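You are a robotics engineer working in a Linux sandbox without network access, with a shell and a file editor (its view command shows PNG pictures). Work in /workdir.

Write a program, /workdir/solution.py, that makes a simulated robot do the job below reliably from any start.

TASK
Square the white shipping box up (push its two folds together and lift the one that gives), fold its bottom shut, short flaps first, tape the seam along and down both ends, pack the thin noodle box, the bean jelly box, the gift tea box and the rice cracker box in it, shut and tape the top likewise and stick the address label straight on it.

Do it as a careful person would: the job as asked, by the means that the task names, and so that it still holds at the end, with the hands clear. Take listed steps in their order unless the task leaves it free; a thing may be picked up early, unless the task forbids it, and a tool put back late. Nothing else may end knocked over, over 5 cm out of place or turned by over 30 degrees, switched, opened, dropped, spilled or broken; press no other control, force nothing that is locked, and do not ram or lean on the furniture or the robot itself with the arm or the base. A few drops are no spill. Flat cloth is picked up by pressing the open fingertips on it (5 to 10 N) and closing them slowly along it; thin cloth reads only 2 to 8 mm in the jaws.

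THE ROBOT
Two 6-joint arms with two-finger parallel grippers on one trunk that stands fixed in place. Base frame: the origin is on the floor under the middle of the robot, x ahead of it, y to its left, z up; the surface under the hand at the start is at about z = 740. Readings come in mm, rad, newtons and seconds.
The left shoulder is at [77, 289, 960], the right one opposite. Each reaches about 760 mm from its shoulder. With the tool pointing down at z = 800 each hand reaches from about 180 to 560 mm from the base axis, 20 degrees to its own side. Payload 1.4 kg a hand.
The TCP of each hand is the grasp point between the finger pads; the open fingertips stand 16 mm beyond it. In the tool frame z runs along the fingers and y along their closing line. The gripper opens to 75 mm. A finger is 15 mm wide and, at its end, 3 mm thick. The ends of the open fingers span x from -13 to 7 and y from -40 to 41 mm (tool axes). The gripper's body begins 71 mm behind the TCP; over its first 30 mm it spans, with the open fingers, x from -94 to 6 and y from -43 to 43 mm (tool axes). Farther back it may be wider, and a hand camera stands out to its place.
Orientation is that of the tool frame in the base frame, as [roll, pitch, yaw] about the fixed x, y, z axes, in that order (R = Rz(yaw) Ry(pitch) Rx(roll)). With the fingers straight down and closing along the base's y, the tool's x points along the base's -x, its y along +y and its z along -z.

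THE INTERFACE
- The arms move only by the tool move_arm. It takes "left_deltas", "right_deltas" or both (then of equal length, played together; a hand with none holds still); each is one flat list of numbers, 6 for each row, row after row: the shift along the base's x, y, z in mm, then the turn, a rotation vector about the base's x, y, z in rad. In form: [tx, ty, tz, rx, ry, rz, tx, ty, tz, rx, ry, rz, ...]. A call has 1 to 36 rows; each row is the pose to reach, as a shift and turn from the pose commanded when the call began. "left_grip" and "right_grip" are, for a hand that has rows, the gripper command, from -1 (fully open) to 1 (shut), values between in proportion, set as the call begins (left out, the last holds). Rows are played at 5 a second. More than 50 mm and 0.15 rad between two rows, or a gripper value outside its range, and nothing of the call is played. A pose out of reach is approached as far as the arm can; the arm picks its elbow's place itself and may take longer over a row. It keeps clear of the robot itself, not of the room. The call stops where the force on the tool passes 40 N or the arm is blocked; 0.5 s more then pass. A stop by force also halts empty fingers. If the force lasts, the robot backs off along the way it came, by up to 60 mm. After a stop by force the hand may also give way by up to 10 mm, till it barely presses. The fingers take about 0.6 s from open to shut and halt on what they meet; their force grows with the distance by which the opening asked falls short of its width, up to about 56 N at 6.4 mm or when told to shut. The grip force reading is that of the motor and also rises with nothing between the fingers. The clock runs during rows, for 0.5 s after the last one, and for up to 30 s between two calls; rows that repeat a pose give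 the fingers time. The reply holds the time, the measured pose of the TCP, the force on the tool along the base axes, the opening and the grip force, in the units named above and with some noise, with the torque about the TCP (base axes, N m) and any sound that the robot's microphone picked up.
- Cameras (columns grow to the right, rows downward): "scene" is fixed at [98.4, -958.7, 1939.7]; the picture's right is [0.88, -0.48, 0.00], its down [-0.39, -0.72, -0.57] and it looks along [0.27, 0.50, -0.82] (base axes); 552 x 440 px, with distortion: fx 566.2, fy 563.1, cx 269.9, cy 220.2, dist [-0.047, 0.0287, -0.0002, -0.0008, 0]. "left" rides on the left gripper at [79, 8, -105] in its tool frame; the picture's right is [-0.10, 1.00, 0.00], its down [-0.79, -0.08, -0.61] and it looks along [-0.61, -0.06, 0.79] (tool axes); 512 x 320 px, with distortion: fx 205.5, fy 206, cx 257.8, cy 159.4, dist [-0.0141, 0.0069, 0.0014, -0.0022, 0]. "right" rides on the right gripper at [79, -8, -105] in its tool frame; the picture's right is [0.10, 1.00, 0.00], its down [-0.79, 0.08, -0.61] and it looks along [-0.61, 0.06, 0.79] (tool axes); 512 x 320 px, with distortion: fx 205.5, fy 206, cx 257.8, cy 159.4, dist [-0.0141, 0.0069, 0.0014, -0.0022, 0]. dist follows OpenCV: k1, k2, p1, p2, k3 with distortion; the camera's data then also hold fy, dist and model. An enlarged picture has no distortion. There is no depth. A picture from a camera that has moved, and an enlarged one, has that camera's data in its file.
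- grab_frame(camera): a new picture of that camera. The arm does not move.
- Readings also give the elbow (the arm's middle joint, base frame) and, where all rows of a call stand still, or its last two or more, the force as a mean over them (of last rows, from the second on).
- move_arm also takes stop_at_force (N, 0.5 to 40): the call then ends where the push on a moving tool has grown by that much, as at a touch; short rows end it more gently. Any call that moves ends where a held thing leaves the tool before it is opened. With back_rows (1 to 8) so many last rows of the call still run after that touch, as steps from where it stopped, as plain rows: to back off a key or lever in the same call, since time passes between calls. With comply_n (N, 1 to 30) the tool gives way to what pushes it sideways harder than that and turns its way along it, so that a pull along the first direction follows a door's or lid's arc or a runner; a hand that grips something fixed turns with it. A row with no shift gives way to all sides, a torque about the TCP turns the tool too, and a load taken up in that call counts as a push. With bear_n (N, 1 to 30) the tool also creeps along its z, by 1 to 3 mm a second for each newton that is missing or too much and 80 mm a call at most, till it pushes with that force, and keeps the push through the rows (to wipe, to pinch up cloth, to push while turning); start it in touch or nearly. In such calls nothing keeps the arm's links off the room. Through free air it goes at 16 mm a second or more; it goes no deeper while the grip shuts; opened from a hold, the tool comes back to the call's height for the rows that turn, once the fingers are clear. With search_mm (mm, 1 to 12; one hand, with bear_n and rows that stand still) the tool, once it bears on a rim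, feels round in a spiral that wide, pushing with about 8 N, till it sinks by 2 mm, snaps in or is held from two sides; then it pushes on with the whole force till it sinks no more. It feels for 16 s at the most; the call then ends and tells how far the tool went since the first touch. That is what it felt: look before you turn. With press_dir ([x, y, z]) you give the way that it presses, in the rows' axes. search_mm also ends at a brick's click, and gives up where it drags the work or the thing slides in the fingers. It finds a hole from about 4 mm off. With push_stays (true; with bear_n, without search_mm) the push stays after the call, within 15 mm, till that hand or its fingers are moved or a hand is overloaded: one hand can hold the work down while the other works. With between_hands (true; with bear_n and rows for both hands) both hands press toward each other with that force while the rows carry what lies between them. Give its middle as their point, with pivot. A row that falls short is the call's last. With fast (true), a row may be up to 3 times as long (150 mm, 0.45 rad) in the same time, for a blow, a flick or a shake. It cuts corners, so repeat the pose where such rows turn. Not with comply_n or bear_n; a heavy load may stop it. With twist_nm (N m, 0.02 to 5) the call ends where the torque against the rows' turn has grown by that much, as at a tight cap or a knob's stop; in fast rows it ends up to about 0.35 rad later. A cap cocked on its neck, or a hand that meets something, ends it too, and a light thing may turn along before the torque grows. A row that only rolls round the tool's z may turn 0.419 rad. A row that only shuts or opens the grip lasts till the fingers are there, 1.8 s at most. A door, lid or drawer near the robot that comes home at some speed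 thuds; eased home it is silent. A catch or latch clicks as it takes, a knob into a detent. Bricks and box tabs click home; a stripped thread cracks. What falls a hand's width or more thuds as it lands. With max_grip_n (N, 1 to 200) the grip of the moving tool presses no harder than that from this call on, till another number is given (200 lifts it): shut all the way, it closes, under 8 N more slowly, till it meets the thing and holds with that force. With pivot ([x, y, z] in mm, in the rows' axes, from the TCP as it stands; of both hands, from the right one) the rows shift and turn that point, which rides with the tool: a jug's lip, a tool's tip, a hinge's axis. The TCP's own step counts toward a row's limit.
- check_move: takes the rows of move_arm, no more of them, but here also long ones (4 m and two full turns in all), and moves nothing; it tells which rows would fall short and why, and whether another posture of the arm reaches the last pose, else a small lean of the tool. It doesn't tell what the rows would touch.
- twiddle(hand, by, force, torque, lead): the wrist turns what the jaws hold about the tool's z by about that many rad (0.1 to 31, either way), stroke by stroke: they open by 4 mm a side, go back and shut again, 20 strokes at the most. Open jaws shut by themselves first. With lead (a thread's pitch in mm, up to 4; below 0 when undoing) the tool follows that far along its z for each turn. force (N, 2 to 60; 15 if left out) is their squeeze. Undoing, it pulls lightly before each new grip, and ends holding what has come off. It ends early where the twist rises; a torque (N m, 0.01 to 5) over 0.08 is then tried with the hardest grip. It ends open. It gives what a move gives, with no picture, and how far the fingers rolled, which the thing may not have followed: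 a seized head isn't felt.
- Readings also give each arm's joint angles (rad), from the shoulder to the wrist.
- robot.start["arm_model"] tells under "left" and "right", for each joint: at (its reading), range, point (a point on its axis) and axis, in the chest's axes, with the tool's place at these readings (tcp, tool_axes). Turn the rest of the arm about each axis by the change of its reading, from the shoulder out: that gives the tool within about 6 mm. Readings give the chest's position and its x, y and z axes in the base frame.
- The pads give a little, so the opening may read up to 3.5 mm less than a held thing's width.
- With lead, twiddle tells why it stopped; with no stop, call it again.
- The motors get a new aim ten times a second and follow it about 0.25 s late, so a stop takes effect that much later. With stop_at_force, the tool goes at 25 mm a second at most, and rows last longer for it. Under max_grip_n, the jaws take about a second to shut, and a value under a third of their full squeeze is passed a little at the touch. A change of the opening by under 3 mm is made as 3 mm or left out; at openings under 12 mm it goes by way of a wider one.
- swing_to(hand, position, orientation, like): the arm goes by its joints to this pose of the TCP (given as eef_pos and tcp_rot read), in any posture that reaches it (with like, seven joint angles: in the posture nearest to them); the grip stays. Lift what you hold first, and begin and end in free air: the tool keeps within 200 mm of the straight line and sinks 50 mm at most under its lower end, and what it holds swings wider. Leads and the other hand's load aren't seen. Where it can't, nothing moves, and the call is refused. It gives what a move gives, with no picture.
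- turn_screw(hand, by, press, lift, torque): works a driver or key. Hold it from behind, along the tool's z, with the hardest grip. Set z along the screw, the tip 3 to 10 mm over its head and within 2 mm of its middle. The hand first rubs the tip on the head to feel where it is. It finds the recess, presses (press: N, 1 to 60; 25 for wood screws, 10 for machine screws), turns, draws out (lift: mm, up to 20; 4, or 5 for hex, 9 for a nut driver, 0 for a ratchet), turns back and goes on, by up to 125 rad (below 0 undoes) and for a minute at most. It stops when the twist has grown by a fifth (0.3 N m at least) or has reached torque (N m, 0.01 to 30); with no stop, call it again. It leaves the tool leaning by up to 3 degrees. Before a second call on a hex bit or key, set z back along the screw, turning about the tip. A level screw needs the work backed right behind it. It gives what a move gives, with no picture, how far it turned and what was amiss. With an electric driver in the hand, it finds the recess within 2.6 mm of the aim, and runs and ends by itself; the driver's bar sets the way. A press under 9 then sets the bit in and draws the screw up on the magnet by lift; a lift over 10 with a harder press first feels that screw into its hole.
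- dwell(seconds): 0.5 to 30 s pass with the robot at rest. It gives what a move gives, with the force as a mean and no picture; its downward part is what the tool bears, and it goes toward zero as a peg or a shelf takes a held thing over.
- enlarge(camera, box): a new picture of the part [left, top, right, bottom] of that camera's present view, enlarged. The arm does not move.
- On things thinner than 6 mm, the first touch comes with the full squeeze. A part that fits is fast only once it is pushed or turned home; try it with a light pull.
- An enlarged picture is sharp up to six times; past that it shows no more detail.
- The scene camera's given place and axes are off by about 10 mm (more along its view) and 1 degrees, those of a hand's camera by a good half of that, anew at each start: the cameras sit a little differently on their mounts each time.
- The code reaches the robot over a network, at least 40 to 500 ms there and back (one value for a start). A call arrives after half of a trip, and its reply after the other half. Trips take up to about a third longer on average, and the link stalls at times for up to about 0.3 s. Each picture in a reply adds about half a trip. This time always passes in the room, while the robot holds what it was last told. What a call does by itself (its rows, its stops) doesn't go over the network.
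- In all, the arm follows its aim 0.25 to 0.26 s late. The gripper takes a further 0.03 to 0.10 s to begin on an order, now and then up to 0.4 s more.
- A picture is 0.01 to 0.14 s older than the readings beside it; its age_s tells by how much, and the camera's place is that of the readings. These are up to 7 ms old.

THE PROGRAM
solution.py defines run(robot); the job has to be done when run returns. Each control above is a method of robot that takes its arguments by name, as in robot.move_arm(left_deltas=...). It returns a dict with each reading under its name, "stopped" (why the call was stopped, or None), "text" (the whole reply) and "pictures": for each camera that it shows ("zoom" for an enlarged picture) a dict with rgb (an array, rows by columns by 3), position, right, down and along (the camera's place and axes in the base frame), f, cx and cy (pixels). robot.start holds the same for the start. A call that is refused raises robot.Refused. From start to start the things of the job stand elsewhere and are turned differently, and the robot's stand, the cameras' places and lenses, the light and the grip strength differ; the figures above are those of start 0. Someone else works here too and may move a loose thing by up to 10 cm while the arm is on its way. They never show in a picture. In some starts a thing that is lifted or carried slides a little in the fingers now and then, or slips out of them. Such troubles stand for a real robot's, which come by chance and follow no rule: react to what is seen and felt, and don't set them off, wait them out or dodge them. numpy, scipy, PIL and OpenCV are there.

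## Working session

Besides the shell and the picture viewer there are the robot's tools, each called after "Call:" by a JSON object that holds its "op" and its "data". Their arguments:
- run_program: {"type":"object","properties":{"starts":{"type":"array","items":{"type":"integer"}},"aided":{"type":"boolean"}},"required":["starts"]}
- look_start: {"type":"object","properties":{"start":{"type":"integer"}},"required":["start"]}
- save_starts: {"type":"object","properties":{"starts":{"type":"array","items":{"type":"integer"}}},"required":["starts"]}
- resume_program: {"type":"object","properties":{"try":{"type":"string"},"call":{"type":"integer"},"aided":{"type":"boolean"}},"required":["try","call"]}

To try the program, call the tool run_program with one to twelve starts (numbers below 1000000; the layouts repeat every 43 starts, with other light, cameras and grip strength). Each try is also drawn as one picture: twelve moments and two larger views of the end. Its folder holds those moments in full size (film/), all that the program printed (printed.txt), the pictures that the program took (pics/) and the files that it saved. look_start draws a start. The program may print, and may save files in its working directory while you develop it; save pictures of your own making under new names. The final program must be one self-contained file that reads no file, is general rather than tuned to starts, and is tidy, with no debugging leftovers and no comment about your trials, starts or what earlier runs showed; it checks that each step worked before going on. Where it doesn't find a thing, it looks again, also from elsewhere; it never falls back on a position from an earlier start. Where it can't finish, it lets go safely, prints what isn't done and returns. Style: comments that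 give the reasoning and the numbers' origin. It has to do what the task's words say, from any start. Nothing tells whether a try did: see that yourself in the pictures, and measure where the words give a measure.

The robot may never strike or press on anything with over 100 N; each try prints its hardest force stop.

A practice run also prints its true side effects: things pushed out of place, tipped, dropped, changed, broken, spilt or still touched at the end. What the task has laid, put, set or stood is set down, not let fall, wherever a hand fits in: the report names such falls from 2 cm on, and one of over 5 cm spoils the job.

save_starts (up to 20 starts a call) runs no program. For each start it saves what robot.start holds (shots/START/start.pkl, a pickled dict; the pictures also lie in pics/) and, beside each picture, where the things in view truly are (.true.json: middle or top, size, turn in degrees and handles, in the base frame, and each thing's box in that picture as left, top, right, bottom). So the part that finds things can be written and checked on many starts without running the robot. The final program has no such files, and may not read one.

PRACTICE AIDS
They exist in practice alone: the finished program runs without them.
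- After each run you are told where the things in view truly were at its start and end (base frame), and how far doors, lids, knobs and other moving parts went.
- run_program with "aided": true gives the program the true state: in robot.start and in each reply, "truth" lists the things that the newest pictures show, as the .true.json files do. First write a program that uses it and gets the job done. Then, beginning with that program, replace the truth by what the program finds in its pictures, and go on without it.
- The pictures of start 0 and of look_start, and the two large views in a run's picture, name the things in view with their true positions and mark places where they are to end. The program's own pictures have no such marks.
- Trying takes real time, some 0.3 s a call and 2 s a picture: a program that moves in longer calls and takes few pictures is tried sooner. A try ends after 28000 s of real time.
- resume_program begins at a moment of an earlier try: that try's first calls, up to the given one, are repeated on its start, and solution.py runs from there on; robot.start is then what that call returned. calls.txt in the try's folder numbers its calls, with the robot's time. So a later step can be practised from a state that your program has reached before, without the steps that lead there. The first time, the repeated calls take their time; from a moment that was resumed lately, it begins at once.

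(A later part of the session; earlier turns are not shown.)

```bash
cd /workdir; sed -n 90,190p runs/097_start114/log.txt; sed -n 140,200p runs/097_start114/moves.txt | cut -c1-260
```

```text
[197 470s] box
   ang  backB=1 backW=89 frontB=28 frontT=-0 leftB=83 rightB=87 rightT=-0 rightW=91 ('box', [323.0, -234.0, 876.0], -91.0, 90)
[200 470s]    find the carton (array([ 401.8, -234.9,  -91.6,    0. ]), 132, 292, 32)
[205 493s] long flap 1 2.7 [8.5 2.9 3.8]
[206 496s] bent [ 9.8  6.2 12.9]
   ang  backB=25 backW=90 frontB=23 frontT=-0 leftB=84 leftW=90 rightB=84 rightT=-0 rightW=90 ('box', [342.0, -222.0, 878.0], -86.0, 87)
[213 513s] box
   ang  backB=6 backW=90 frontB=24 frontT=-0 leftB=84 rightB=84 rightT=-0 rightW=90 ('box', [362.0, -226.0, 876.0], -84.0, 90)
[216 513s]    find the carton (array([ 440.6, -218.3,  -84.6,    0. ]), 148, 292, 41)
[219 531s] box
   ang  backB=6 backW=90 frontB=24 frontT=0 leftB=84 rightB=84 rightT=-0 rightW=90 ('box', [325.0, -229.0, 876.0], -91.0, 90)
[222 531s]    find the carton (array([ 403.9, -231.9,  -91.6,    0. ]), 124, 292, 24)
[227 554s] long flap 1 3.1 [15.6  4.9  3.6]
[228 557s] bent [16.7  6.3  8.5]
   ang  backB=28 backW=90 frontB=24 frontT=-2 leftB=84 leftW=90 rightB=84 rightT=-0 rightW=90 ('box', [359.0, -238.0, 876.0], -82.0, 89)
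[235 575s] box
   ang  backB=10 backW=90 frontB=24 frontT=0 leftB=84 rightB=84 rightT=-0 rightW=90 ('box', [368.0, -236.0, 876.0], -86.0, 90)
[238 575s]    find the carton (array([ 446.6, -231.8,  -86.8,    0. ]), 139, 292, 35)
[241 593s] box
   ang  backB=10 backW=90 frontB=24 frontT=1 leftB=84 rightB=84 rightT=-0 rightW=90 ('box', [325.0, -229.0, 876.0], -91.0, 90)
[244 593s]    find the carton (array([ 404.1, -231.7,  -91.8,    0. ]), 125, 292, 23)
[249 615s] long flap 1 2.7 [13.2  4.2  5.1]
[250 618s] bent [12.1  7.6 13.5]
   ang  backB=26 backW=90 frontB=24 frontT=1 leftB=84 leftW=90 rightB=84 rightT=-0 rightW=90 ('box', [348.0, -230.0, 878.0], -86.0, 88)
FAILED Trouble('the long flaps do not fold over the short ones') attempt:435 <lambda>:420 fold_flaps:165
[257 636s] end
   ang  backB=9 backW=90 frontB=24 frontT=1 leftB=84 rightB=84 rightT=-0 rightW=90 ('box', [366.0, -233.0, 876.0], -85.0, 90)
[260 639s] box
   ang  backB=9 backW=90 frontB=24 frontT=1 leftB=84 rightB=84 rightT=-0 rightW=90 ('box', [366.0, -233.0, 876.0], -85.0, 90)
[263 639s]    find the carton (array([ 445.1, -227.5,  -86.1,    0. ]), 144, 292, 39)
[266 657s] box
   ang  backB=9 backW=90 frontB=24 frontT=1 leftB=84 rightB=84 rightT=-0 rightW=90 ('box', [323.0, -230.0, 876.0], -91.0, 90)
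[269 657s]    find the carton (array([ 402.9, -231.7,  -91.3,    0. ]), 129, 292, 28)
[274 680s] long flap 1 2.7 [12.1  4.   5.6]
[275 682s] bent [11.6  7.6 13.6]
   ang  backB=27 backW=90 frontB=24 frontT=1 leftB=84 leftW=90 rightB=84 rightT=-0 rightW=90 ('box', [347.0, -229.0, 877.0], -86.0, 88)
[282 700s] box
   ang  backB=9 backW=90 frontB=24 frontT=1 leftB=84 rightB=84 rightT=-0 rightW=90 ('box', [365.0, -232.0, 876.0], -85.0, 90)
[285 700s]    find the carton (array([ 444. , -225.5,  -85.8,    0. ]), 149, 292, 41)
[288 718s] box
   ang  backB=9 backW=90 frontB=24 frontT=1 leftB=84 rightB=84 rightT=-0 rightW=90 ('box', [324.0, -229.0, 876.0], -91.0, 90)
[291 718s]    find the carton (array([ 403.7, -231.1,  -91.8,    0. ]), 129, 292, 28)
[296 740s] long flap 1 2.7 [9.3 3.4 4. ]
[297 743s] bent [10.4  7.   9. ]
   ang  backB=29 backW=90 frontB=24 frontT=1 leftB=85 leftW=90 rightB=85 rightT=-0 rightW=90 ('box', [346.0, -229.0, 877.0], -87.0, 89)
[304 761s] box
   ang  backB=10 backW=90 frontB=24 frontT=1 leftB=84 rightB=84 rightT=-0 rightW=90 ('box', [366.0, -233.0, 876.0], -86.0, 90)
[307 761s]    find the carton (array([ 444.9, -227.7,  -86.2,    0. ]), 140, 292, 35)
[310 779s] box
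   ang  backB=10 backW=90 frontB=24 frontT=1 leftB=84 rightB=84 rightT=-0 rightW=90 ('box', [324.0, -230.0, 876.0], -91.0, 90)
[313 779s]    find the carton (array([ 403.1, -231.9,  -91.5,    0. ]), 131, 292, 29)
[318 802s] long flap 1 2.9 [15.9  3.8  4.5]
[319 804s] bent [17.1  5.8 11.7]
   ang  backB=27 backW=90 frontB=24 frontT=-2 leftB=84 leftW=90 rightB=84 rightT=-0 rightW=90 ('box', [359.0, -240.0, 876.0], -82.0, 89)
[326 822s] box
   ang  backB=11 backW=90 frontB=24 frontT=0 leftB=84 rightB=84 rightT=-0 rightW=90 ('box', [369.0, -239.0, 876.0], -86.0, 90)
[329 822s]    find the carton (array([ 447.7, -235. ,  -86.8,    0. ]), 143, 292, 37)
[332 846s] box
   ang  backB=11 backW=90 frontB=24 frontT=0 leftB=84 rightB=84 rightT=-0 rightW=90 ('box', [324.0, -230.0, 876.0], -91.0, 90)
[335 846s]    find the carton (array([ 402.9, -232.4,  -91.3,    0. ]), 129, 292, 32)
[340 869s] long flap 1 3.1 [15.9  5.1  3.8]
[341 871s] bent [17.6  7.  13.3]
   ang  backB=25 backW=90 frontB=23 frontT=-2 leftB=84 leftW=90 rightB=84 rightT=-0 rightW=90 ('box', [359.0, -240.0, 876.0], -81.0, 88)
[348 889s] box
   ang  backB=10 backW=90 frontB=24 frontT=0 leftB=84 rightB=84 rightT=-0 rightW=90 ('box', [371.0, -238.0, 876.0], -86.0, 90)
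[351 889s]    find the carton (array([ 449.3, -234.2,  -87. ,    0. ]), 138, 292, 32)
[354 911s] box
   ang  backB=10 backW=90 frontB=24 frontT=1 leftB=84 rightB=84 rightT=-0 rightW=90 ('box', [325.0, -230.0, 876.0], -91.0, 90)
[357 911s]    find the carton (array([ 404.2, -232. ,  -91.5,    0. ]), 132, 292, 32)
[362 934s] long flap 1 2.9 [16.6  4.3  4.8]
[363 937s] bent [16.4  6.4 10. ]
   ang  backB=28 backW=90 frontB=24 frontT=-2 leftB=84 leftW=90 rightB=84 rightT=-0 rightW=90 ('box', [360.0, -239.0, 876.0], -82.0, 88)
FAILED Trouble('the long flaps do not fold over the short ones') attempt:435 <lambda>:420 fold_flaps:165
[370 954s] end
   ang  backB=11 backW=90 frontB=24 frontT=0 leftB=84 rightB=84 rightT=-0 rightW=90 ('box', [369.0, -238.0, 876.0], -86.0, 90)
[373 957s] box
   ang  backB=11 backW=90 frontB=24 frontT=0 leftB=84 rightB=84 rightT=-0 rightW=90 ('box', [369.0, -238.0, 876.0], -86.0, 90)
[376 957s]    find the carton (array([ 448.2, -232.9,  -86.5,    0. ]), 143, 292, 38)
[379 979s] box
   ang  backB=11 backW=90 frontB=24 frontT=0 leftB=84 rightB=84 rightT=-0 rightW=90 ('box', [324.0, -229.0, 876.0], -91.0, 90)
[382 979s]    find the carton (array([ 403.1, -232.1,  -91.7,    0. ]), 128, 292, 28)
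[387 1002s] long flap 1 2.7 [11.3  4.6  4.7]
[388 1005s] bent [11.   7.1 10.9]
   ang  backB=29 backW=90 frontB=24 frontT=1 leftB=85 leftW=90 rightB=85 rightT=-0 rightW=90 ('box', [346.0, -230.0, 877.0], -87.0, 88)
[395 1023s] box
   ang  backB=10 backW=90 frontB=24 frontT=1 leftB=84 rightB=84 rightT=-0 rightW=90 ('box', [365.0, -233.0, 876.0], -86.0, 90)
[398 1023s]    find the carton (array([ 444.4, -227.6,  -86.3,    0. ]), 139, 292, 35)
[401 1041s] box
   ang  backB=10 backW=90 frontB=24 frontT=1 leftB=84 rightB=84 rightT=-0 rightW=90 ('box', [324.0, -229.0, 876.0], -91.0, 90)
[404 1041s]    find the carton (array([ 403.6, -232.3,  -91.7,    0. ]), 128, 292, 26)
[409 1064s] long flap 1 2.9 [16.7  4.3  6.2]
[410 1066s] bent [17.3  6.1 12. ]
   ang  backB=28 backW=90 frontB=24 frontT=-2 leftB=84 leftW=90 rightB=84 rightT=-0 rightW=90 ('box', [359.0, -239.0, 876.0], -83.0, 89)
[417 1084s] box
   ang  backB=12 backW=90 frontB=24 frontT=0 leftB=84 rightB=84 rightT=-0 rightW=90 ('box', [367.0, -237.0, 876.0], -86.0, 90)
[420 1084s]    find the carton (array([ 446., -233.,  -87.,    0.]), 142, 292, 37)
[423 1102s] box
   ang  backB=12 backW=90 frontB=24 frontT=0 leftB=84 rightB=84 rightT=-0 rightW=90 ('box', [324.0, -231.0, 876.0], -91.0, 90)
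[426 1102s]    find the carton (array([ 403.8, -232.3,  -91.3,    0. ]), 130, 292, 30)
[431 1122s] long flap 1 2.7 [12.3  4.3  5.2]
[432 1124s] bent [12.2  8.3 13.4]
210 501.7 bend_long_flap:136 l tip=[494.9 -82.  999.3] d=[ 1.9 -0.9 -1.4] F=[ 2.4 -1.1 -0.9] g=37.8 
211 504.8 bend_long_flap:137 r tip=[ 334.6 -282.5 1028.2] d=[-0.8  0.1 -3.2] F=[-0.6  2.5 -3.3] g=0.0 
212 509.7 rest:72 r tip=[ 356.  -549.5 1036.3] d=[-0.5  1.   1. ] F=[1.  0.5 0.3] g=0.0 
213 513.4 rest:72 l tip=[ 326.8  335.7 1103.2] d=[1.5 0.3 0.1] F=[ 1.5 -0.2  0. ] g=0.0 r tip=[ 356.  -549.5 1036.3] d=[-0.5  1.   0.9] F=[ 0.   0.8 -0.1] g=0.0 
217 520.6 turn_by:264 l tip=[427.  -71.  957.5] d=[-1.3  0.6  0.3] F=[-2.6  1.3 -0.5] g=0.0 r tip=[ 456.2 -363.9  957.8] d=[-1.2 -0.4 -0.3] F=[-4.6  1.2 -2.5] g=0.0 
218 526.3 turn_by:265 l tip=[401.  -87.6 952.1] d=[-1.1  0.3 -5.3] F=[-1.5  1.4 -2.6] g=0.0 r tip=[ 402.6 -380.5  952.9] d=[ 0.2  0.4 -4.4] F=[ 1.2  0.6 -2.8] g=0.0 
219 531.4 rest:72 l tip=[ 326.3  335.8 1102.6] d=[ 1.3  0.6 -0.4] F=[1.5 0.9 0.3] g=0.0 r tip=[ 356.5 -550.3 1031.9] d=[-0.4 -0.4 -3.6] F=[ 0.3  3.1 -2.2] g=0.0 
223 541.2 bend_long_flap:120 l tip=[ 495.3  -76.3 1003.6] d=[0.4 1.7 2.4] F=[-8.2  3.3 -0.4] g=44.7 
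224 546.0 press_near_flap:112 r tip=[ 332.9 -280.3 1031.8] d=[ 0.3 -0.9 -0.3] F=[-2.1 -0.8 -1.1] g=0.0 
225 550.3 press_near_flap:113 r tip=[ 355.5 -285.4  926.4] d=[14.2  1.9 27.4] F=[-1.6 -2.9 11.8] g=0.0 
226 552.4 bend_long_flap:123 l tip=[ 492.2 -144.9  991.2] d=[-0.7  2.5  0.4] F=[-4.6  2.9 -0.2] g=44.7 
227 554.5 bend_long_flap:124 l tip=[ 510.  -142.3  994.7] d=[15.9  5.1  3.3] F=[ 0.1 -0.9 -1.1] g=3.1 
228 557.1 bend_long_flap:128 l tip=[ 474.8 -139.8  988.2] d=[21.6  2.1 37.5] F=[ 5.3 -6.5  7.2] g=3.8 
230 559.8 bend_long_flap:134 l tip=[ 510.8 -146.1 1003.1] d=[16.5  1.3 10.8] F=[-5.8  3.  -1.6] g=2.7 
231 561.6 bend_long_flap:135 l tip=[ 498.1 -145.5  995.7] d=[4.4 1.7 3.7] F=[0.7 0.1 0.3] g=37.8 
232 563.1 bend_long_flap:136 l tip=[496.4 -78.8 998.8] d=[ 1.5 -1.1 -2.1] F=[ 6.7 -2.9 -0.3] g=37.8 
233 566.2 bend_long_flap:137 r tip=[ 337.2 -280.6 1029.1] d=[-0.1 -0.7 -2.8] F=[ 0.7  0.8 -2.5] g=0.0 
234 571.1 rest:72 r tip=[ 355.5 -548.8 1034.7] d=[-0.9  1.1 -0.5] F=[-0.4  2.7 -1.2] g=0.0 
235 574.7 rest:72 l tip=[ 325.2  334.  1103.5] d=[ 0.3 -1.3  0.4] F=[ 0.  -0.2 -0.2] g=0.0 r tip=[ 355.5 -548.8 1034.7] d=[-0.9  1.1 -0.5] F=[0.  1.4 0.4] g=0.0 
239 581.9 turn_by:264 l tip=[439.3 -84.3 959.3] d=[-1.1  0.9  1.4] F=[ 0.5 -1.3  1.2] g=0.0 r tip=[ 456.6 -377.2  958. ] d=[-0.7 -0.3  0.3] F=[-3.   0.  -0.9] g=0.0 
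240 587.6 turn_by:265 l tip=[400.  -88.  952.1] d=[-1.4 -0.  -5.1] F=[-3.6  4.8 -3.1] g=0.0 r tip=[ 401.9 -381.   953.8] d=[-0.4  0.1 -3.5] F=[ 1.2  0.  -0.3] g=0.0 
241 592.7 rest:72 l tip=[ 327.1  336.1 1104.4] d=[2.1 0.5 1.4] F=[ 1.1 -0.7  1.1] g=0.0 r tip=[ 357.2 -549.3 1031.6] d=[ 0.3  0.8 -3.7] F=[ 0.2  1.1 -0.7] g=0.0 
245 602.5 bend_long_flap:120 l tip=[ 496.4  -75.7 1002.4] d=[0.3 1.9 0.6] F=[-7.3  3.2 -0.5] g=45.1 
246 607.2 press_near_flap:112 r tip=[ 332.2 -279.8 1031.2] d=[ 0.1 -1.  -0.5] F=[ 1.7 -2.3  2.2] g=0.0 
247 611.5 press_near_flap:113 r tip=[ 356.  -285.8  925.9] d=[14.8  1.3 27.4] F=[-1.7 -1.9 11.9] g=0.0 
248 613.5 bend_long_flap:123 l tip=[ 493.2 -145.   992. ] d=[-0.8  2.   1.4] F=[-5.6  3.8 -0.7] g=45.1 
249 615.4 bend_long_flap:124 l tip=[ 507.8 -143.1  996.3] d=[12.9  3.6  5.5] F=[-1.4  1.9  0.5] g=2.7 
250 618.1 bend_long_flap:128 l tip=[ 470.1 -138.6  993.3] d=[16.6  3.4 42.3] F=[ 4.3 -0.5  6.8] g=3.8 
252 620.8 bend_long_flap:134 l tip=[ 505.1 -145.1  998.5] d=[10.2  1.8  6.9] F=[-8.6  5.1  0.9] g=2.7 
253 622.6 bend_long_flap:135 l tip=[ 497.2 -145.2  994.1] d=[3.2 2.1 3.3] F=[-2.3  1.1 -0.5] g=37.8 
254 624.1 bend_long_flap:136 l tip=[ 498.5  -78.7 1000.2] d=[ 2.1 -1.2 -0.5] F=[ 4.2 -2.5  0. ] g=37.8 
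255 627.2 bend_long_flap:137 r tip=[ 335.8 -278.9 1028.2] d=[-1.2  0.6 -3.1] F=[ 0.6  0.1 -2.5] g=0.0 
256 632.1 rest:72 r tip=[ 356.  -548.9 1034.3] d=[-0.5  0.9 -0.6] F=[-0.8  1.5 -0.9] g=0.0 
257 635.8 rest:72 l tip=[ 327.1  334.4 1103.2] d=[ 2.  -1.   0.7] F=[ 0.9 -0.5  0.1] g=0.0 r tip=[ 356.  -548.9 1034.3] d=[-0.5  0.8 -0.5] F=[-0.5  1.4 -1.2] g=0.0 
260 638.8 rest:72 l tip=[ 327.1  334.4 1103.2] d=[ 2.  -1.   0.7] F=[ 0.2 -0.1  0.4] g=0.0 r tip=[ 356.  -548.9 1034.3] d=[-0.5  0.7 -0.4] F=[ 0.   1.8 -0.7] g=0.0 
264 646.0 turn_by:264 l tip=[434.7 -79.  955.3] d=[-2.4  1.4 -1.6] F=[-1.   0.8  0.3] g=0.0 r tip=[ 455.8 -372.7  957.5] d=[-1.9 -0.1  0.3] F=[-4.7  1.3 -1.3] g=0.0 
265 651.7 turn_by:265 l tip=[401.5 -88.1 951.8] d=[-0.2 -0.5 -6. ] F=[-0.7 -0.2 -2.8] g=0.0 r tip=[ 401.9 -380.5  953.5] d=[-0.7  0.5 -4. ] F=[-2.8  0.7 -2.5] g=0.0 
266 656.7 rest:72 l tip=[ 327.1  335.9 1103.9] d=[2.1 0.3 1.4] F=[ 1.1 -0.8  1. ] g=0.0 r tip=[ 356.3 -550.4 1032.9] d=[-0.4  0.  -2.3] F=[-0.9  4.6 -3.5] g=0.0 
270 666.9 bend_long_flap:120 l tip=[ 494.3  -75.  1002.3] d=[0.2 1.9 1. ] F=[-5.   2.5 -0.2] g=44.5 
271 671.6 press_near_flap:112 r tip=[ 332.1 -280.4 1031.1] d=[ 0.3 -0.7 -0.6] F=[-1.7 -0.8 -2.7] g=0.0 
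272 675.9 press_near_flap:113 r tip=[ 354.8 -284.9  925.6] d=[14.3  2.1 27.2] F=[-1.5 -3.6 12.6] g=0.0 
273 677.9 bend_long_flap:123 l tip=[ 491.8 -144.5  993.2] d=[-0.2  1.8  1.4] F=[-4.1  3.9 -0.3] g=44.5 
274 679.8 bend_long_flap:124 l tip=[ 504.7 -142.5  996.8] d=[12.3  4.1  5.7] F=[-0.6  0.3 -0.9] g=2.7 
275 682.5 bend_long_flap:128 l tip=[ 467.7 -138.   993.4] d=[16.4  3.6 41.9] F=[ 6.1 -2.8  6.1] g=3.6 
277 685.1 bend_long_flap:134 l tip=[ 503.3 -144.2  998.6] d=[10.5  2.1  7.6] F=[-5.5  1.4 -1.2] g=2.7 
278 687.0 bend_long_flap:135 l tip=[ 496.5 -144.8  995. ] d=[4.9 2.1 4. ] F=[-2.6  1.7  0.3] g=37.8 
279 688.5 bend_long_flap:136 l tip=[ 494.4  -77.5 1000.2] d=[ 0.6 -0.8 -1.1] F=[ 8.  -3.9 -0.7] g=37.8 
280 691.6 bend_long_flap:137 r tip=[ 335.5 -280.3 1028.1] d=[-1.3 -0.4 -3.7] F=[-0.9  3.1 -3.4] g=0.0 
281 696.5 rest:72 r tip=[ 356.4 -548.8 1035.4] d=[-0.5  1.2 -0. ] F=[-0.9  3.8 -1.6] g=0.0 
282 700.2 rest:72 l tip=[ 328.2  335.2 1104.4] d=[2.8 0.1 1. ] F=[ 0.  -0.6  1.3] g=0.0 r tip=[ 356.2 -549.9 1035.3] d=[-0.3  0.9 -0.2] F=[ 0.6  1.4 -0.8] g=0.0 
286 707.3 turn_by:264 l tip=[433.1 -77.2 958.5] d=[-1.8  1.9  0.8] F=[-1.3  1.2 -0.9] g=0.0 r tip=[ 457.1 -371.3  958. ] d=[-0.2 -0.6  0.8] F=[ 4.2 -2.6  1.5] g=0.0 
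287 713.0 turn_by:265 l tip=[401.4 -87.6 951.8] d=[-0.2  0.2 -5. ] F=[-1.   1.  -1.5] g=0.0 r tip=[ 402.  -380.1  952.8] d=[-0.4  0.4 -4.5] F=[-3.7  3.  -2.7] g=0.0 
288 718.2 rest:72 l tip=[ 326.2  334.8 1104. ] d=[ 1.3 -0.1  1. ] F=[0.9 0.  2.4] g=0.0 r tip=[ 356.6 -549.8 1032. ] d=[ 0.1  0.7 -3.6] F=[-0.2  0.2 -1.9] g=0.0 
292 727.5 bend_long_flap:120 l tip=[ 496.2  -74.7 1001.8] d=[0.6 2.8 0.2] F=[-8.7  3.6 -0.6] g=45.1 
293 732.1 press_near_flap:112 r tip=[ 332.3 -279.4 1031.7] d=[ 0.2 -0.7 -0.5] F=[ 1.2 -1.7  0.6] g=0.0 
294 736.4 press_near_flap:113 r tip=[ 339.7 -286.4  899.3] d=[0.2 0.1 1.2] F=[-0.5 -0.9 -1.3] g=0.0 
295 738.5 bend_long_flap:123 l tip=[ 492.5 -144.8  993.7] d=[-0.7  1.9  1.6] F=[-3.9  2.9 -0.7] g=45.1 
296 740.4 bend_long_flap:124 l tip=[ 503.2 -143.3  995.2] d=[9.3 3.3 4. ] F=[-0.5  0.8  0.4] g=2.7 
297 743.1 bend_long_flap:128 l tip=[ 468.  -138.5  988.6] d=[15.   3.  36.7] F=[0.1 1.8 5.7] g=3.1 
299 745.7 bend_long_flap:134 l tip=[ 503.6 -144.4  996.5] d=[9.5 2.3 5. ] F=[-7.6  5.9 -1.1] g=2.7 
300 747.8 bend_long_flap:135 l tip=[ 499.3 -144.7  997.1] d=[5.2 2.1 5.9] F=[-0.6  0.8 -1.3] g=37.8 
```

```bash
cd /workdir; awk '$1>=140 && $1<=212' runs/097_start114/moves.txt | cut -c1-260
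```

```text
140 310.9 fold_short_flaps:93 l tip=[389.  -35.3 995.4] d=[0.2 2.2 1.5] F=[ 2.8 -1.1  1.5] g=0.0 r tip=[ 384.6 -428.3 1028.3] d=[ 0.  -0.4 -0.5] F=[ 0.7 -1.2 -0.2] g=75.0 
141 312.8 fold_short_flaps:94 l tip=[388.8 -90.9 997.3] d=[-0.   1.3  3.8] F=[ 3.7 -1.3  2. ] g=0.0 r tip=[ 385.8 -333.   993.1] d=[ 0.3 -0.4 -0.6] F=[ 2.8 -0.6  1.6] g=75.0 
142 313.9 fold_short_flaps:95 l tip=[387.3 -93.  993.2] d=[-0.2  1.2  3.3] F=[0.  0.2 0.1] g=0.0 
143 316.3 fold_short_flaps:96 l tip=[ 390.2 -129.3  986.7] d=[ 6.4 12.9  0.3] F=[-2.   5.8  0.6] g=0.0 r tip=[ 386.  -296.3  988.1] d=[  1.1 -17.5   2.6] F=[-2.1 -4.6 -0.6] g=75.0 
144 318.4 fold_short_flaps:97 l tip=[ 389.1 -164.9  956.3] d=[ 9.4  1.1 23.4] F=[-4.8  8.5  2.6] g=0.0 r tip=[ 386.2 -261.1  956.4] d=[  3.7 -10.4  10.7] F=[-2.5 -2.5  2.5] g=75.0 
145 320.3 fold_short_flaps:98 l tip=[ 389.1 -171.3  922. ] d=[ 10.2 -11.4  32.8] F=[0.3 0.1 5.1] g=0.0 r tip=[ 386.1 -253.2  921.7] d=[5.6 2.7 9.8] F=[0.5 1.6 3.4] g=74.8 
146 322.2 fold_short_flaps:106 r tip=[ 384.2 -231.4  924.8] d=[ 1.5 -9.7  3.3] F=[-2.1 -2.7  0.6] g=75.0 
147 323.9 fold_short_flaps:107 r tip=[ 384.2 -232.8  903.2] d=[ 3.8 -6.3  7.9] F=[ 0.7 -0.4  4.4] g=75.0 
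148 326.8 fold_short_flaps:108 l tip=[ 388.8 -109.8 1017.4] d=[ 0.9 -1.9 -2.1] F=[ 0.7 -0.6 -0.5] g=0.0 
150 329.0 bend_long_flap:120 l tip=[315.7 -77.2 999.7] d=[ 0.4 -0.8 -0.8] F=[ 3.7 -3.7  0. ] g=44.7 
151 331.1 bend_long_flap:123 l tip=[ 313.7 -144.1  990. ] d=[-0.9  1.4 -0.4] F=[-1.2  3.  -1.4] g=44.7 
152 333.1 bend_long_flap:124 l tip=[ 311.7 -144.6  991.6] d=[-2.5  1.2  0.7] F=[-0.1  1.1 -0.2] g=2.7 
153 335.8 bend_long_flap:128 l tip=[ 348.2 -146.9  983.8] d=[-0.1 -3.2 23.1] F=[-6.9  3.9  3.5] g=2.9 
155 339.3 bend_long_flap:137 r tip=[ 387.  -233.4 1042.2] d=[ 0.4 -0.6 -3.2] F=[-4.  -0.8 -4.6] g=75.0 
156 342.3 rest:72 r tip=[ 356.5 -551.1 1036.9] d=[-0.4 -0.9  1.8] F=[ 1.1 -0.3  1.4] g=0.0 
157 345.5 bend_long_flap:140 l tip=[ 382.  -146.5  960.4] d=[ 6.9 -1.8 32.2] F=[-0.6  0.2  4.3] g=2.7 
158 347.6 bend_long_flap:141 l tip=[ 357.3 -145.9  975.6] d=[ 0.9 -0.7  7.3] F=[ 3.1 -2.2  0. ] g=2.5 
159 349.5 bend_long_flap:142 l tip=[ 357.8 -145.2  975.8] d=[ 0.8 -0.5  6.9] F=[ 1.3 -1.1  0.5] g=37.6 
160 350.9 bend_long_flap:143 l tip=[364.8 -77.6 981. ] d=[-0.1 -1.1 -0.3] F=[ 4.2 -3.5 -2. ] g=37.6 
161 353.2 bend_long_flap:120 l tip=[ 486.1  -78.8 1003.3] d=[-3.3 -0.7  2.1] F=[-3.1  1.   0.1] g=44.5 
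162 357.9 press_near_flap:112 r tip=[ 331.7 -283.9 1032.7] d=[ 1.2 -0.9  0.6] F=[ 1.1 -2.   1.5] g=0.0 
163 362.2 press_near_flap:113 r tip=[ 338.8 -289.7  901.1] d=[0.3 0.4 2.5] F=[-0.5 -0.7  0.9] g=0.0 
164 364.3 bend_long_flap:123 l tip=[ 487.1 -146.7  992.8] d=[-1.4  0.8  1.6] F=[-4.2  3.4 -0.8] g=44.5 
165 366.1 bend_long_flap:124 l tip=[ 488.  -146.1  992.5] d=[-1.2  1.   1.2] F=[-2.1  1.2 -0.3] g=0.0 
166 368.2 bend_long_flap:134 l tip=[ 487.7 -146.7  992.1] d=[-0.9  0.9  1.5] F=[-8.2  4.  -1.2] g=0.0 
167 370.1 bend_long_flap:135 l tip=[ 487.4 -147.   994.1] d=[-1.4  0.   3. ] F=[-2.2  1.1 -0.3] g=38.0 
168 371.6 bend_long_flap:136 l tip=[491.6 -79.1 999.3] d=[ 2.3 -1.1 -0.7] F=[ 7.2 -4.1 -0.4] g=38.0 
169 374.7 bend_long_flap:137 r tip=[ 334.7 -282.2 1028.9] d=[-0.7  0.3 -3.1] F=[-1.9  1.6 -3.2] g=0.0 
170 379.6 rest:72 r tip=[ 356.5 -549.5 1035.2] d=[-0.1  1.  -0. ] F=[-0.1  2.4 -1.1] g=0.0 
171 383.2 rest:72 l tip=[ 326.1  334.5 1102.8] d=[ 1.  -0.8  0.3] F=[ 0.4  0.7 -0.6] g=0.0 r tip=[ 356.5 -549.5 1035.2] d=[-0.4  0.6  0.1] F=[-0.7  0.5 -0.7] g=0.0 
175 395.9 turn_by:264 l tip=[ 441.3 -101.4  957.8] d=[-2.2  1.7  0.7] F=[-2.2  1.5 -1.6] g=0.0 r tip=[ 448.6 -397.2  957.9] d=[-1.8 -0.8  0.6] F=[-5.4  0.9 -1.6] g=0.0 
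176 401.6 turn_by:265 l tip=[400.3 -87.7 952.1] d=[-0.9  0.5 -5.1] F=[-6.3  4.  -3.1] g=0.0 r tip=[ 402.4 -381.2  953.3] d=[-0.5 -0.1 -4. ] F=[-1.5  1.7 -1.7] g=0.0 
177 406.7 rest:72 l tip=[ 326.3  335.8 1103.7] d=[1.4 0.3 1.1] F=[ 0.8 -0.6  1.5] g=0.0 r tip=[ 356.2 -549.4 1032.4] d=[-0.2  0.9 -2.7] F=[ 1.2  0.8 -0.2] g=0.0 
181 415.7 bend_long_flap:120 l tip=[ 496.1  -77.2 1001. ] d=[-0.   2.2  0.1] F=[-6.9  3.9 -0.8] g=44.5 
182 420.4 press_near_flap:112 r tip=[ 331.1 -280.4 1031.4] d=[-0.5 -0.  -0.7] F=[-1.1  0.4 -0.1] g=0.0 
183 424.7 press_near_flap:113 r tip=[ 338.9 -288.3  898.9] d=[-0.3 -0.3  0.4] F=[-0.2 -0.8  1.3] g=0.0 
184 426.8 bend_long_flap:123 l tip=[ 498.7 -142.8  996.7] d=[5.5 6.4 4.6] F=[-2.3  1.7  0.1] g=44.5 
185 428.6 bend_long_flap:124 l tip=[ 494.6 -147.9  996.4] d=[1.7 1.2 4.9] F=[-0.7  0.9  0.3] g=0.0 
186 430.8 bend_long_flap:134 l tip=[ 491.8 -148.3  992.5] d=[-1.2  0.7  0.8] F=[-8.8  4.8 -1.6] g=0.0 
187 433.1 bend_long_flap:135 l tip=[ 492.  -149.6  993.3] d=[-1.  -0.   1.8] F=[-1.9  0.1  0. ] g=38.0 
188 434.6 bend_long_flap:136 l tip=[ 495.4  -81.1 1000.2] d=[ 0.2 -1.  -0.8] F=[ 5.3 -3.6 -0.9] g=38.0 
189 437.6 bend_long_flap:137 r tip=[ 336.  -280.1 1027.2] d=[-0.3  0.5 -4.1] F=[ 0.2  0.1 -1.6] g=0.0 
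190 442.6 rest:72 r tip=[ 356.4 -549.1 1035. ] d=[-0.3  0.7 -0.5] F=[-0.6  2.2 -1.4] g=0.0 
191 446.2 rest:72 l tip=[ 326.1  335.  1104.2] d=[ 1.4 -0.   1.3] F=[ 0.7 -0.4  1.6] g=0.0 r tip=[ 356.4 -549.1 1035. ] d=[-0.4  0.6 -0.4] F=[-1.1  1.8 -0.9] g=0.0 
195 459.4 turn_by:264 l tip=[ 447.5 -110.   958.1] d=[-2.5  1.1  0.8] F=[-0.9  0.7 -0.4] g=0.0 r tip=[ 448.9 -405.5  958.4] d=[-1.4 -1.3  0.8] F=[ 4.4 -1.9  1.3] g=0.0 
196 465.2 turn_by:265 l tip=[400.7 -88.4 951.4] d=[-1.4 -0.6 -5.4] F=[ 3.7 -3.6 -0.4] g=0.0 r tip=[ 402.6 -381.1  953.6] d=[ 0.6  0.3 -3.8] F=[-1.6  1.6 -1.3] g=0.0 
197 470.2 rest:72 l tip=[ 326.1  335.8 1103.7] d=[1.2 0.4 0.7] F=[ 0.3 -0.9  1.4] g=0.0 r tip=[ 356.7 -549.9 1032.1] d=[ 0.1  0.3 -3.1] F=[ 0.2  2.4 -1.4] g=0.0 
201 479.9 bend_long_flap:120 l tip=[ 494.3  -79.2 1002.8] d=[1.1 1.7 1.5] F=[-7.4  4.5 -0.7] g=45.1 
202 484.6 press_near_flap:112 r tip=[ 331.4 -283.5 1032. ] d=[ 0.7 -1.2 -0.3] F=[-1.1 -0.9 -1.2] g=0.0 
203 488.9 press_near_flap:113 r tip=[ 339.2 -290.5  900.5] d=[ 0.6 -0.6  2.1] F=[-1.8  2.3  0.2] g=0.0 
204 491.0 bend_long_flap:123 l tip=[ 490.7 -148.5  992.8] d=[-0.7  1.4  2.2] F=[-4.3  3.  -0.6] g=45.1 
205 493.1 bend_long_flap:124 l tip=[ 500.4 -147.3  995. ] d=[8.4 2.7 4.3] F=[-2.4  0.6  0.2] g=2.7 
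206 495.8 bend_long_flap:128 l tip=[ 465.3 -142.9  992.7] d=[14.7  2.4 42. ] F=[ 3.9 -1.2  5.7] g=3.8 
208 498.4 bend_long_flap:134 l tip=[ 500.  -149.1  995.7] d=[8.1 0.9 4.8] F=[-4.4  2.6 -1.1] g=2.7 
209 500.2 bend_long_flap:135 l tip=[ 494.5 -148.7  993.9] d=[3.1 1.4 3. ] F=[-1.5  1.3 -0.4] g=37.8 
210 501.7 bend_long_flap:136 l tip=[494.9 -82.  999.3] d=[ 1.9 -0.9 -1.4] F=[ 2.4 -1.1 -0.9] g=37.8 
211 504.8 bend_long_flap:137 r tip=[ 334.6 -282.5 1028.2] d=[-0.8  0.1 -3.2] F=[-0.6  2.5 -3.3] g=0.0 
212 509.7 rest:72 r tip=[ 356.  -549.5 1036.3] d=[-0.5  1.   1. ] F=[1.  0.5 0.3] g=0.0 
```

```bash
cd /workdir; for r in runs/097_start*; do echo $r; grep -a -A1 "long flap\|\] bent" $r/log.txt | grep -a -v "^--" | cut -c1-170 | head -12; done 2>/dev/null | head -150
```

```text
runs/097_start106
[153 279s] long flap -1 2.4 [-0.8  1.  -1.7]
[154 281s] bent [-2.1  2.2 -2.1]
   ang  backB=-0 backT=0 backW=90 frontB=33 frontT=0 leftB=100 leftW=90 rightB=105 rightW=90 ('box', [319.0, -247.0, 876.0], -91.0, 90)
[166 308s] long flap 1 2.8 [0.1 1.4 3. ]
[167 311s] bent [0.2 1.2 2.6]
   ang  backB=33 backW=90 frontB=90 frontT=1 leftB=90 leftW=90 rightB=90 rightT=-0 rightW=90 ('box', [320.0, -249.0, 876.0], -90.0, 90)
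[570 965s] long flap -1 2.4 [-0.2  1.6  1.7]
[571 967s] bent [-0.6  2.4  1.6]
   ang  backB=90 backT=-0 backW=90 frontB=90 frontT=33 leftB=90 leftT=98 rightT=88 rightW=90 ('box', [319.0, -249.0, 792.0], 88.0, 90)
[583 994s] long flap 1 2.8 [0.7 1.  2.1]
[584 997s] bent [0.5 1.  0.7]
   ang  backT=34 backW=90 frontB=90 frontT=90 leftB=90 leftT=90 leftW=90 rightT=90 rightW=90 ('box', [321.0, -250.0, 792.0], 88.0, 90)
runs/097_start107
[144 294s] long flap -1 2.5 [-1.2  1.1 -0.3]
[145 296s] bent [-1.4  1.9  0.2]
   ang  backB=-0 backT=1 backW=89 frontB=33 frontT=0 leftB=95 leftW=91 rightB=105 rightW=91 ('box', [335.0, -220.0, 876.0], -93.0, 90)
[157 326s] long flap 1 2.7 [-0.7  1.7  1.4]
[158 328s] bent [-0.1  2.   1.2]
   ang  backB=34 backW=89 frontB=90 frontT=2 leftB=90 leftW=91 rightB=90 rightT=-0 rightW=91 ('box', [335.0, -222.0, 876.0], -94.0, 90)
[628 1202s] long flap -1 2.5 [-0.8  0.5  2.1]
[629 1205s] bent [-2.3 -1.5  6.5]
   ang  backB=90 backT=-0 backW=92 frontB=90 frontT=26 leftB=90 leftT=98 leftW=88 rightT=79 rightW=88 ('box', [334.0, -233.0, 792.0], 90.0, 90)
[641 1234s] long flap 1 2.7 [1.9 1.2 2.7]
[642 1236s] bent [2.5 0.8 2.3]
   ang  backB=90 backT=35 backW=92 frontB=90 frontT=90 leftB=90 leftT=90 leftW=88 rightT=90 rightW=88 ('box', [336.0, -232.0, 792.0], 90.0, 90)
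runs/097_start108
[152 277s] long flap -1 2.8 [0.4 1.1 1.4]
[153 280s] bent [-1.3  1.7  1. ]
   ang  backB=-0 backT=1 backW=90 frontB=33 frontT=-0 leftB=96 leftW=90 rightB=106 rightW=90 ('box', [304.0, -223.0, 876.0], -94.0, 90)
[165 308s] long flap 1 2.8 [-1.2  1.2  1.5]
[166 310s] bent [-0.2  1.3  2.5]
   ang  backB=32 backW=89 frontB=90 frontT=2 leftB=90 leftW=91 rightB=90 rightT=-0 rightW=91 ('box', [303.0, -224.0, 876.0], -94.0, 90)
[579 978s] long flap -1 2.6 [0.2 0.1 3. ]
[580 981s] bent [-0.3  1.5  1.9]
   ang  backB=90 backT=-0 backW=90 frontB=90 frontT=33 leftB=90 leftT=104 rightT=88 rightW=90 ('box', [304.0, -232.0, 792.0], 88.0, 90)
[592 1008s] long flap 1 2.8 [-0.6  1.3  3.6]
[593 1011s] bent [-0.8  0.9  2.5]
   ang  backT=34 backW=90 frontB=90 frontT=90 leftB=90 leftT=90 leftW=90 rightT=90 rightW=90 ('box', [305.0, -232.0, 792.0], 87.0, 90)
runs/097_start110
[142 267s] long flap -1 2.4 [-0.3 -0.3  0.4]
[143 269s] bent [-0.5  0.6  1.1]
   ang  backB=-0 backT=0 backW=90 frontB=33 frontT=0 leftB=105 leftW=90 rightB=104 rightW=90 ('box', [308.0, -276.0, 876.0], -92.0, 90)
[155 297s] long flap 1 2.8 [0.3 0.9 3.8]
[156 299s] bent [-0.3 -0.   3.7]
   ang  backB=33 backW=90 frontB=90 frontT=1 leftB=90 leftW=90 rightB=90 rightT=-0 rightW=90 ('box', [310.0, -277.0, 876.0], -92.0, 90)
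[522 938s] long flap -1 2.4 [0.1 0.9 0.8]
[523 940s] bent [-0.6  1.2  0.5]
   ang  backB=90 backT=-0 backW=90 frontB=90 frontT=34 leftB=90 leftT=104 rightT=96 rightW=90 ('box', [307.0, -279.0, 792.0], 90.0, 90)
[535 968s] long flap 1 2.8 [-0.3 -1.2  3.4]
[536 970s] bent [-0.5 -1.2  3.7]
   ang  backT=33 backW=90 frontB=90 frontT=90 leftB=90 leftT=90 leftW=90 rightT=90 rightW=90 ('box', [308.0, -280.0, 792.0], 90.0, 90)
runs/097_start111
[155 327s] long flap -1 2.8 [ 0.4  1.8 -1. ]
[156 329s] bent [-0.1  1.8 -1.6]
   ang  backB=-0 backT=0 backW=89 frontB=33 frontT=0 leftB=104 leftW=91 rightB=104 rightW=91 ('box', [306.0, -228.0, 876.0], -94.0, 90)
[168 360s] long flap 1 2.8 [0.6 1.5 2.7]
[169 362s] bent [1.7 1.  2.6]
   ang  backB=33 backW=90 frontB=90 frontT=1 leftB=90 leftW=90 rightB=90 rightT=-0 rightW=90 ('box', [307.0, -229.0, 876.0], -94.0, 90)
[665 1352s] long flap -1 2.5 [ 0.8 -0.3  2.6]
[666 1355s] bent [0.9 1.4 0.5]
   ang  backB=90 backT=-1 backW=90 frontB=90 frontT=33 leftT=104 leftW=90 rightB=90 rightT=97 rightW=90 ('box', [310.0, -233.0, 792.0], 86.0, 90)
[678 1385s] long flap 1 2.8 [1.  2.3 2.5]
[679 1388s] bent [-0.5  1.8 -0. ]
   ang  backB=90 backT=34 backW=90 frontB=90 frontT=90 leftT=90 leftW=90 rightB=90 rightT=90 rightW=90 ('box', [312.0, -233.0, 792.0], 86.0, 90)
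runs/097_start114
[152 333s] long flap -1 2.7 [-2.8  1.2  0.5]
[153 336s] bent [-2.8 -0.8  4.1]
   ang  backB=-2 backW=88 frontB=28 frontT=0 leftB=80 leftW=92 rightB=109 rightT=-0 rightW=92 ('box', [321.0, -221.0, 878.0], -92.0, 90)
[165 366s] long flap 1 0.0 [-0.7  1.4  1.4]
[171 383s] box
[185 429s] long flap 1 0.0 [1.4 1.2 5.3]
[191 446s] box
[205 493s] long flap 1 2.7 [8.5 2.9 3.8]
[206 496s] bent [ 9.8  6.2 12.9]
   ang  backB=25 backW=90 frontB=23 frontT=-0 leftB=84 leftW=90 rightB=84 rightT=-0 rightW=90 ('box', [342.0, -222.0, 878.0], -86.0, 87)
[227 554s] long flap 1 3.1 [15.6  4.9  3.6]
[228 557s] bent [16.7  6.3  8.5]
runs/097_start115
[181 346s] long flap -1 2.4 [-1.6  1.   1.5]
[182 348s] bent [-0.6  2.   2.5]
   ang  backB=-0 backT=0 backW=90 frontB=32 frontT=0 leftB=94 leftW=90 rightB=105 rightW=90 ('box', [318.0, -229.0, 876.0], -91.0, 90)
[194 377s] long flap 1 2.8 [-1.9  0.6  2.2]
[195 379s] bent [-2.   0.9  2.6]
   ang  backB=33 backW=90 frontB=90 frontT=2 leftB=90 leftW=90 rightB=90 rightT=-0 rightW=90 ('box', [316.0, -230.0, 876.0], -91.0, 90)
[706 1306s] long flap -1 2.4 [-0.2  0.9  0.3]
[707 1309s] bent [-0.1  2.7  0.4]
   ang  backB=90 backT=0 backW=90 frontB=90 frontT=32 leftT=104 leftW=90 rightT=85 rightW=90 ('box', [321.0, -230.0, 792.0], 87.0, 90)
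[719 1338s] long flap 1 2.8 [0.9 0.6 2.8]
[720 1340s] bent [ 0.1 -0.2  0.8]
   ang  backB=90 backT=34 backW=90 frontB=90 frontT=90 leftT=90 leftW=90 rightB=90 rightT=90 rightW=90 ('box', [323.0, -230.0, 792.0], 87.0, 90)
runs/097_start134
[155 288s] long flap -1 2.7 [-1.8  2.   0.3]
[156 290s] bent [-2.5  1.7 -0.2]
   ang  backB=-0 backT=1 backW=92 frontB=34 frontT=0 leftB=93 leftW=88 rightB=105 rightW=88 ('box', [328.0, -246.0, 876.0], -90.0, 90)
[168 319s] long flap 1 2.7 [-0.5  1.1  2. ]
[169 321s] bent [-0.8  1.   3. ]
   ang  backB=32 backW=92 frontB=90 frontT=1 leftB=90 leftW=88 rightB=90 rightT=-0 rightW=88 ('box', [328.0, -248.0, 876.0], -90.0, 90)
[566 1008s] long flap -1 2.7 [-1.3  1.2 -0.8]
[567 1011s] bent [-2.2  2.  -0.3]
   ang  backB=90 backT=-0 backW=91 frontB=90 frontT=34 leftB=90 leftT=104 rightT=94 rightW=89 ('box', [326.0, -248.0, 792.0], 89.0, 90)
[579 1039s] long flap 1 2.7 [0.1 1.1 3.9]
[580 1042s] bent [-0.4  1.9  4.1]
   ang  backT=33 backW=91 frontB=90 frontT=90 leftB=90 leftT=90 leftW=89 rightT=90 rightW=89 ('box', [327.0, -248.0, 792.0], 89.0, 90)
runs/097_start147
[160 286s] long flap -1 2.8 [-1.   2.1 -0.4]
[161 288s] bent [-1.8  2.2  0.4]
   ang  backB=-0 backT=1 backW=90 frontB=33 frontT=0 leftB=88 leftW=90 rightB=105 rightW=90 ('box', [315.0, -220.0, 876.0], -91.0, 90)
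[173 315s] long flap 1 2.8 [-1.3  1.9 -1.1]
[174 317s] bent [ 0.3  1.9 -0.1]
   ang  backB=34 backW=90 frontB=90 frontT=2 leftB=90 leftW=90 rightB=90 rightT=-0 rightW=90 ('box', [315.0, -222.0, 876.0], -91.0, 90)
[569 972s] long flap -1 2.5 [ 0.8 -0.3  1. ]
[570 974s] bent [-0.2  0.3  1.8]
   ang  backB=90 backT=-0 backW=91 frontB=90 frontT=33 leftB=90 leftT=104 rightT=85 rightW=89 ('box', [316.0, -231.0, 792.0], 89.0, 90)
[582 1001s] long flap 1 2.8 [-0.5  2.   1.5]
[583 1004s] bent [0.5 1.6 1.4]
   ang  backT=33 backW=91 frontB=90 frontT=90 leftB=90 leftT=90 leftW=89 rightT=90 rightW=89 ('box', [317.0, -231.0, 792.0], 90.0, 90)
runs/097_start152
[153 307s] long flap -1 2.9 [-0.1  2.4 -1.4]
[154 309s] bent [-0.1  2.8 -0.1]
   ang  backB=-0 backT=1 backW=91 frontB=32 frontT=0 leftB=104 leftW=89 rightB=105 rightW=89 ('box', [301.0, -234.0, 876.0], -93.0, 90)
[166 339s] long flap 1 2.9 [2.8 0.5 3. ]
[167 342s] bent [ 2.7 -0.   2. ]
   ang  backB=35 backW=91 frontB=90 frontT=0 leftB=90 leftW=89 rightB=90 rightT=-0 rightW=89 ('box', [307.0, -238.0, 876.0], -92.0, 90)
[582 1124s] long flap -1 2.9 [-0.5  0.4  1.1]
[583 1127s] bent [-1.9  0.5  0.3]
   ang  backB=90 backT=-0 backW=91 frontB=90 frontT=33 leftT=104 leftW=89 rightB=90 rightT=96 rightW=89 ('box', [296.0, -238.0, 792.0], 87.0, 90)
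[595 1157s] long flap 1 2.9 [-0.5  1.4  3.8]
[596 1159s] bent [-0.5  0.9  1.9]
   ang  backT=34 backW=91 frontB=90 frontT=90 leftT=90 leftW=89 rightB=90 rightT=90 rightW=89 ('box', [297.0, -238.0, 792.0], 87.0, 90)
runs/097_start155
[167 315s] long flap -1 2.7 [-1.3  0.9  0.6]
[168 317s] bent [ 9.6 -3.3 23.8]
   ang  backB=0 backW=88 frontB=7 frontT=-0 leftB=54 leftW=92 rightB=108 rightT=-0 rightW=92 ('box', [350.0, -222.0, 893.0], -92.0, 96)
[197 369s] long flap -1 2.7 [-0.4  1.4 -0.4]
[198 372s] bent [-1.9  0.8 -0.3]
   ang  backB=0 backT=1 backW=92 frontB=32 frontT=0 leftB=96 leftW=88 rightB=107 rightW=88 ('box', [328.0, -232.0, 877.0], -89.0, 90)
[210 398s] long flap 1 2.7 [-1.3  1.2  2.9]
[211 401s] bent [-1.8  0.6  2.5]
   ang  backB=32 backW=91 frontB=90 frontT=2 leftB=90 leftW=89 rightB=90 rightT=-0 rightW=89 ('box', [326.0, -234.0, 876.0], -90.0, 90)
[557 982s] long flap -1 2.7 [0.2 1.9 0.9]
[558 984s] bent [-1.   1.8  1.1]
   ang  backB=90 backT=-1 backW=91 frontB=90 frontT=32 leftB=90 leftT=104 rightT=86 rightW=89 ('box', [327.0, -235.0, 792.0], 91.0, 90)
runs/097_start159
[197 401s] long flap -1 2.6 [-0.8  0.5  2.2]
[198 403s] bent [-0.7 -0.8  2. ]
   ang  backB=0 backT=1 backW=91 frontB=32 frontT=-0 leftB=87 leftW=89 rightB=106 rightW=89 ('box', [329.0, -240.0, 877.0], -94.0, 90)
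[210 433s] long flap 1 2.8 [-1.   3.2  2.8]
[211 435s] bent [-0.8  4.4  3.8]
   ang  backB=33 backW=91 frontB=90 frontT=2 leftB=90 leftW=89 rightB=90 rightT=-0 rightW=89 ('box', [329.0, -233.0, 876.0], -94.0, 90)
```

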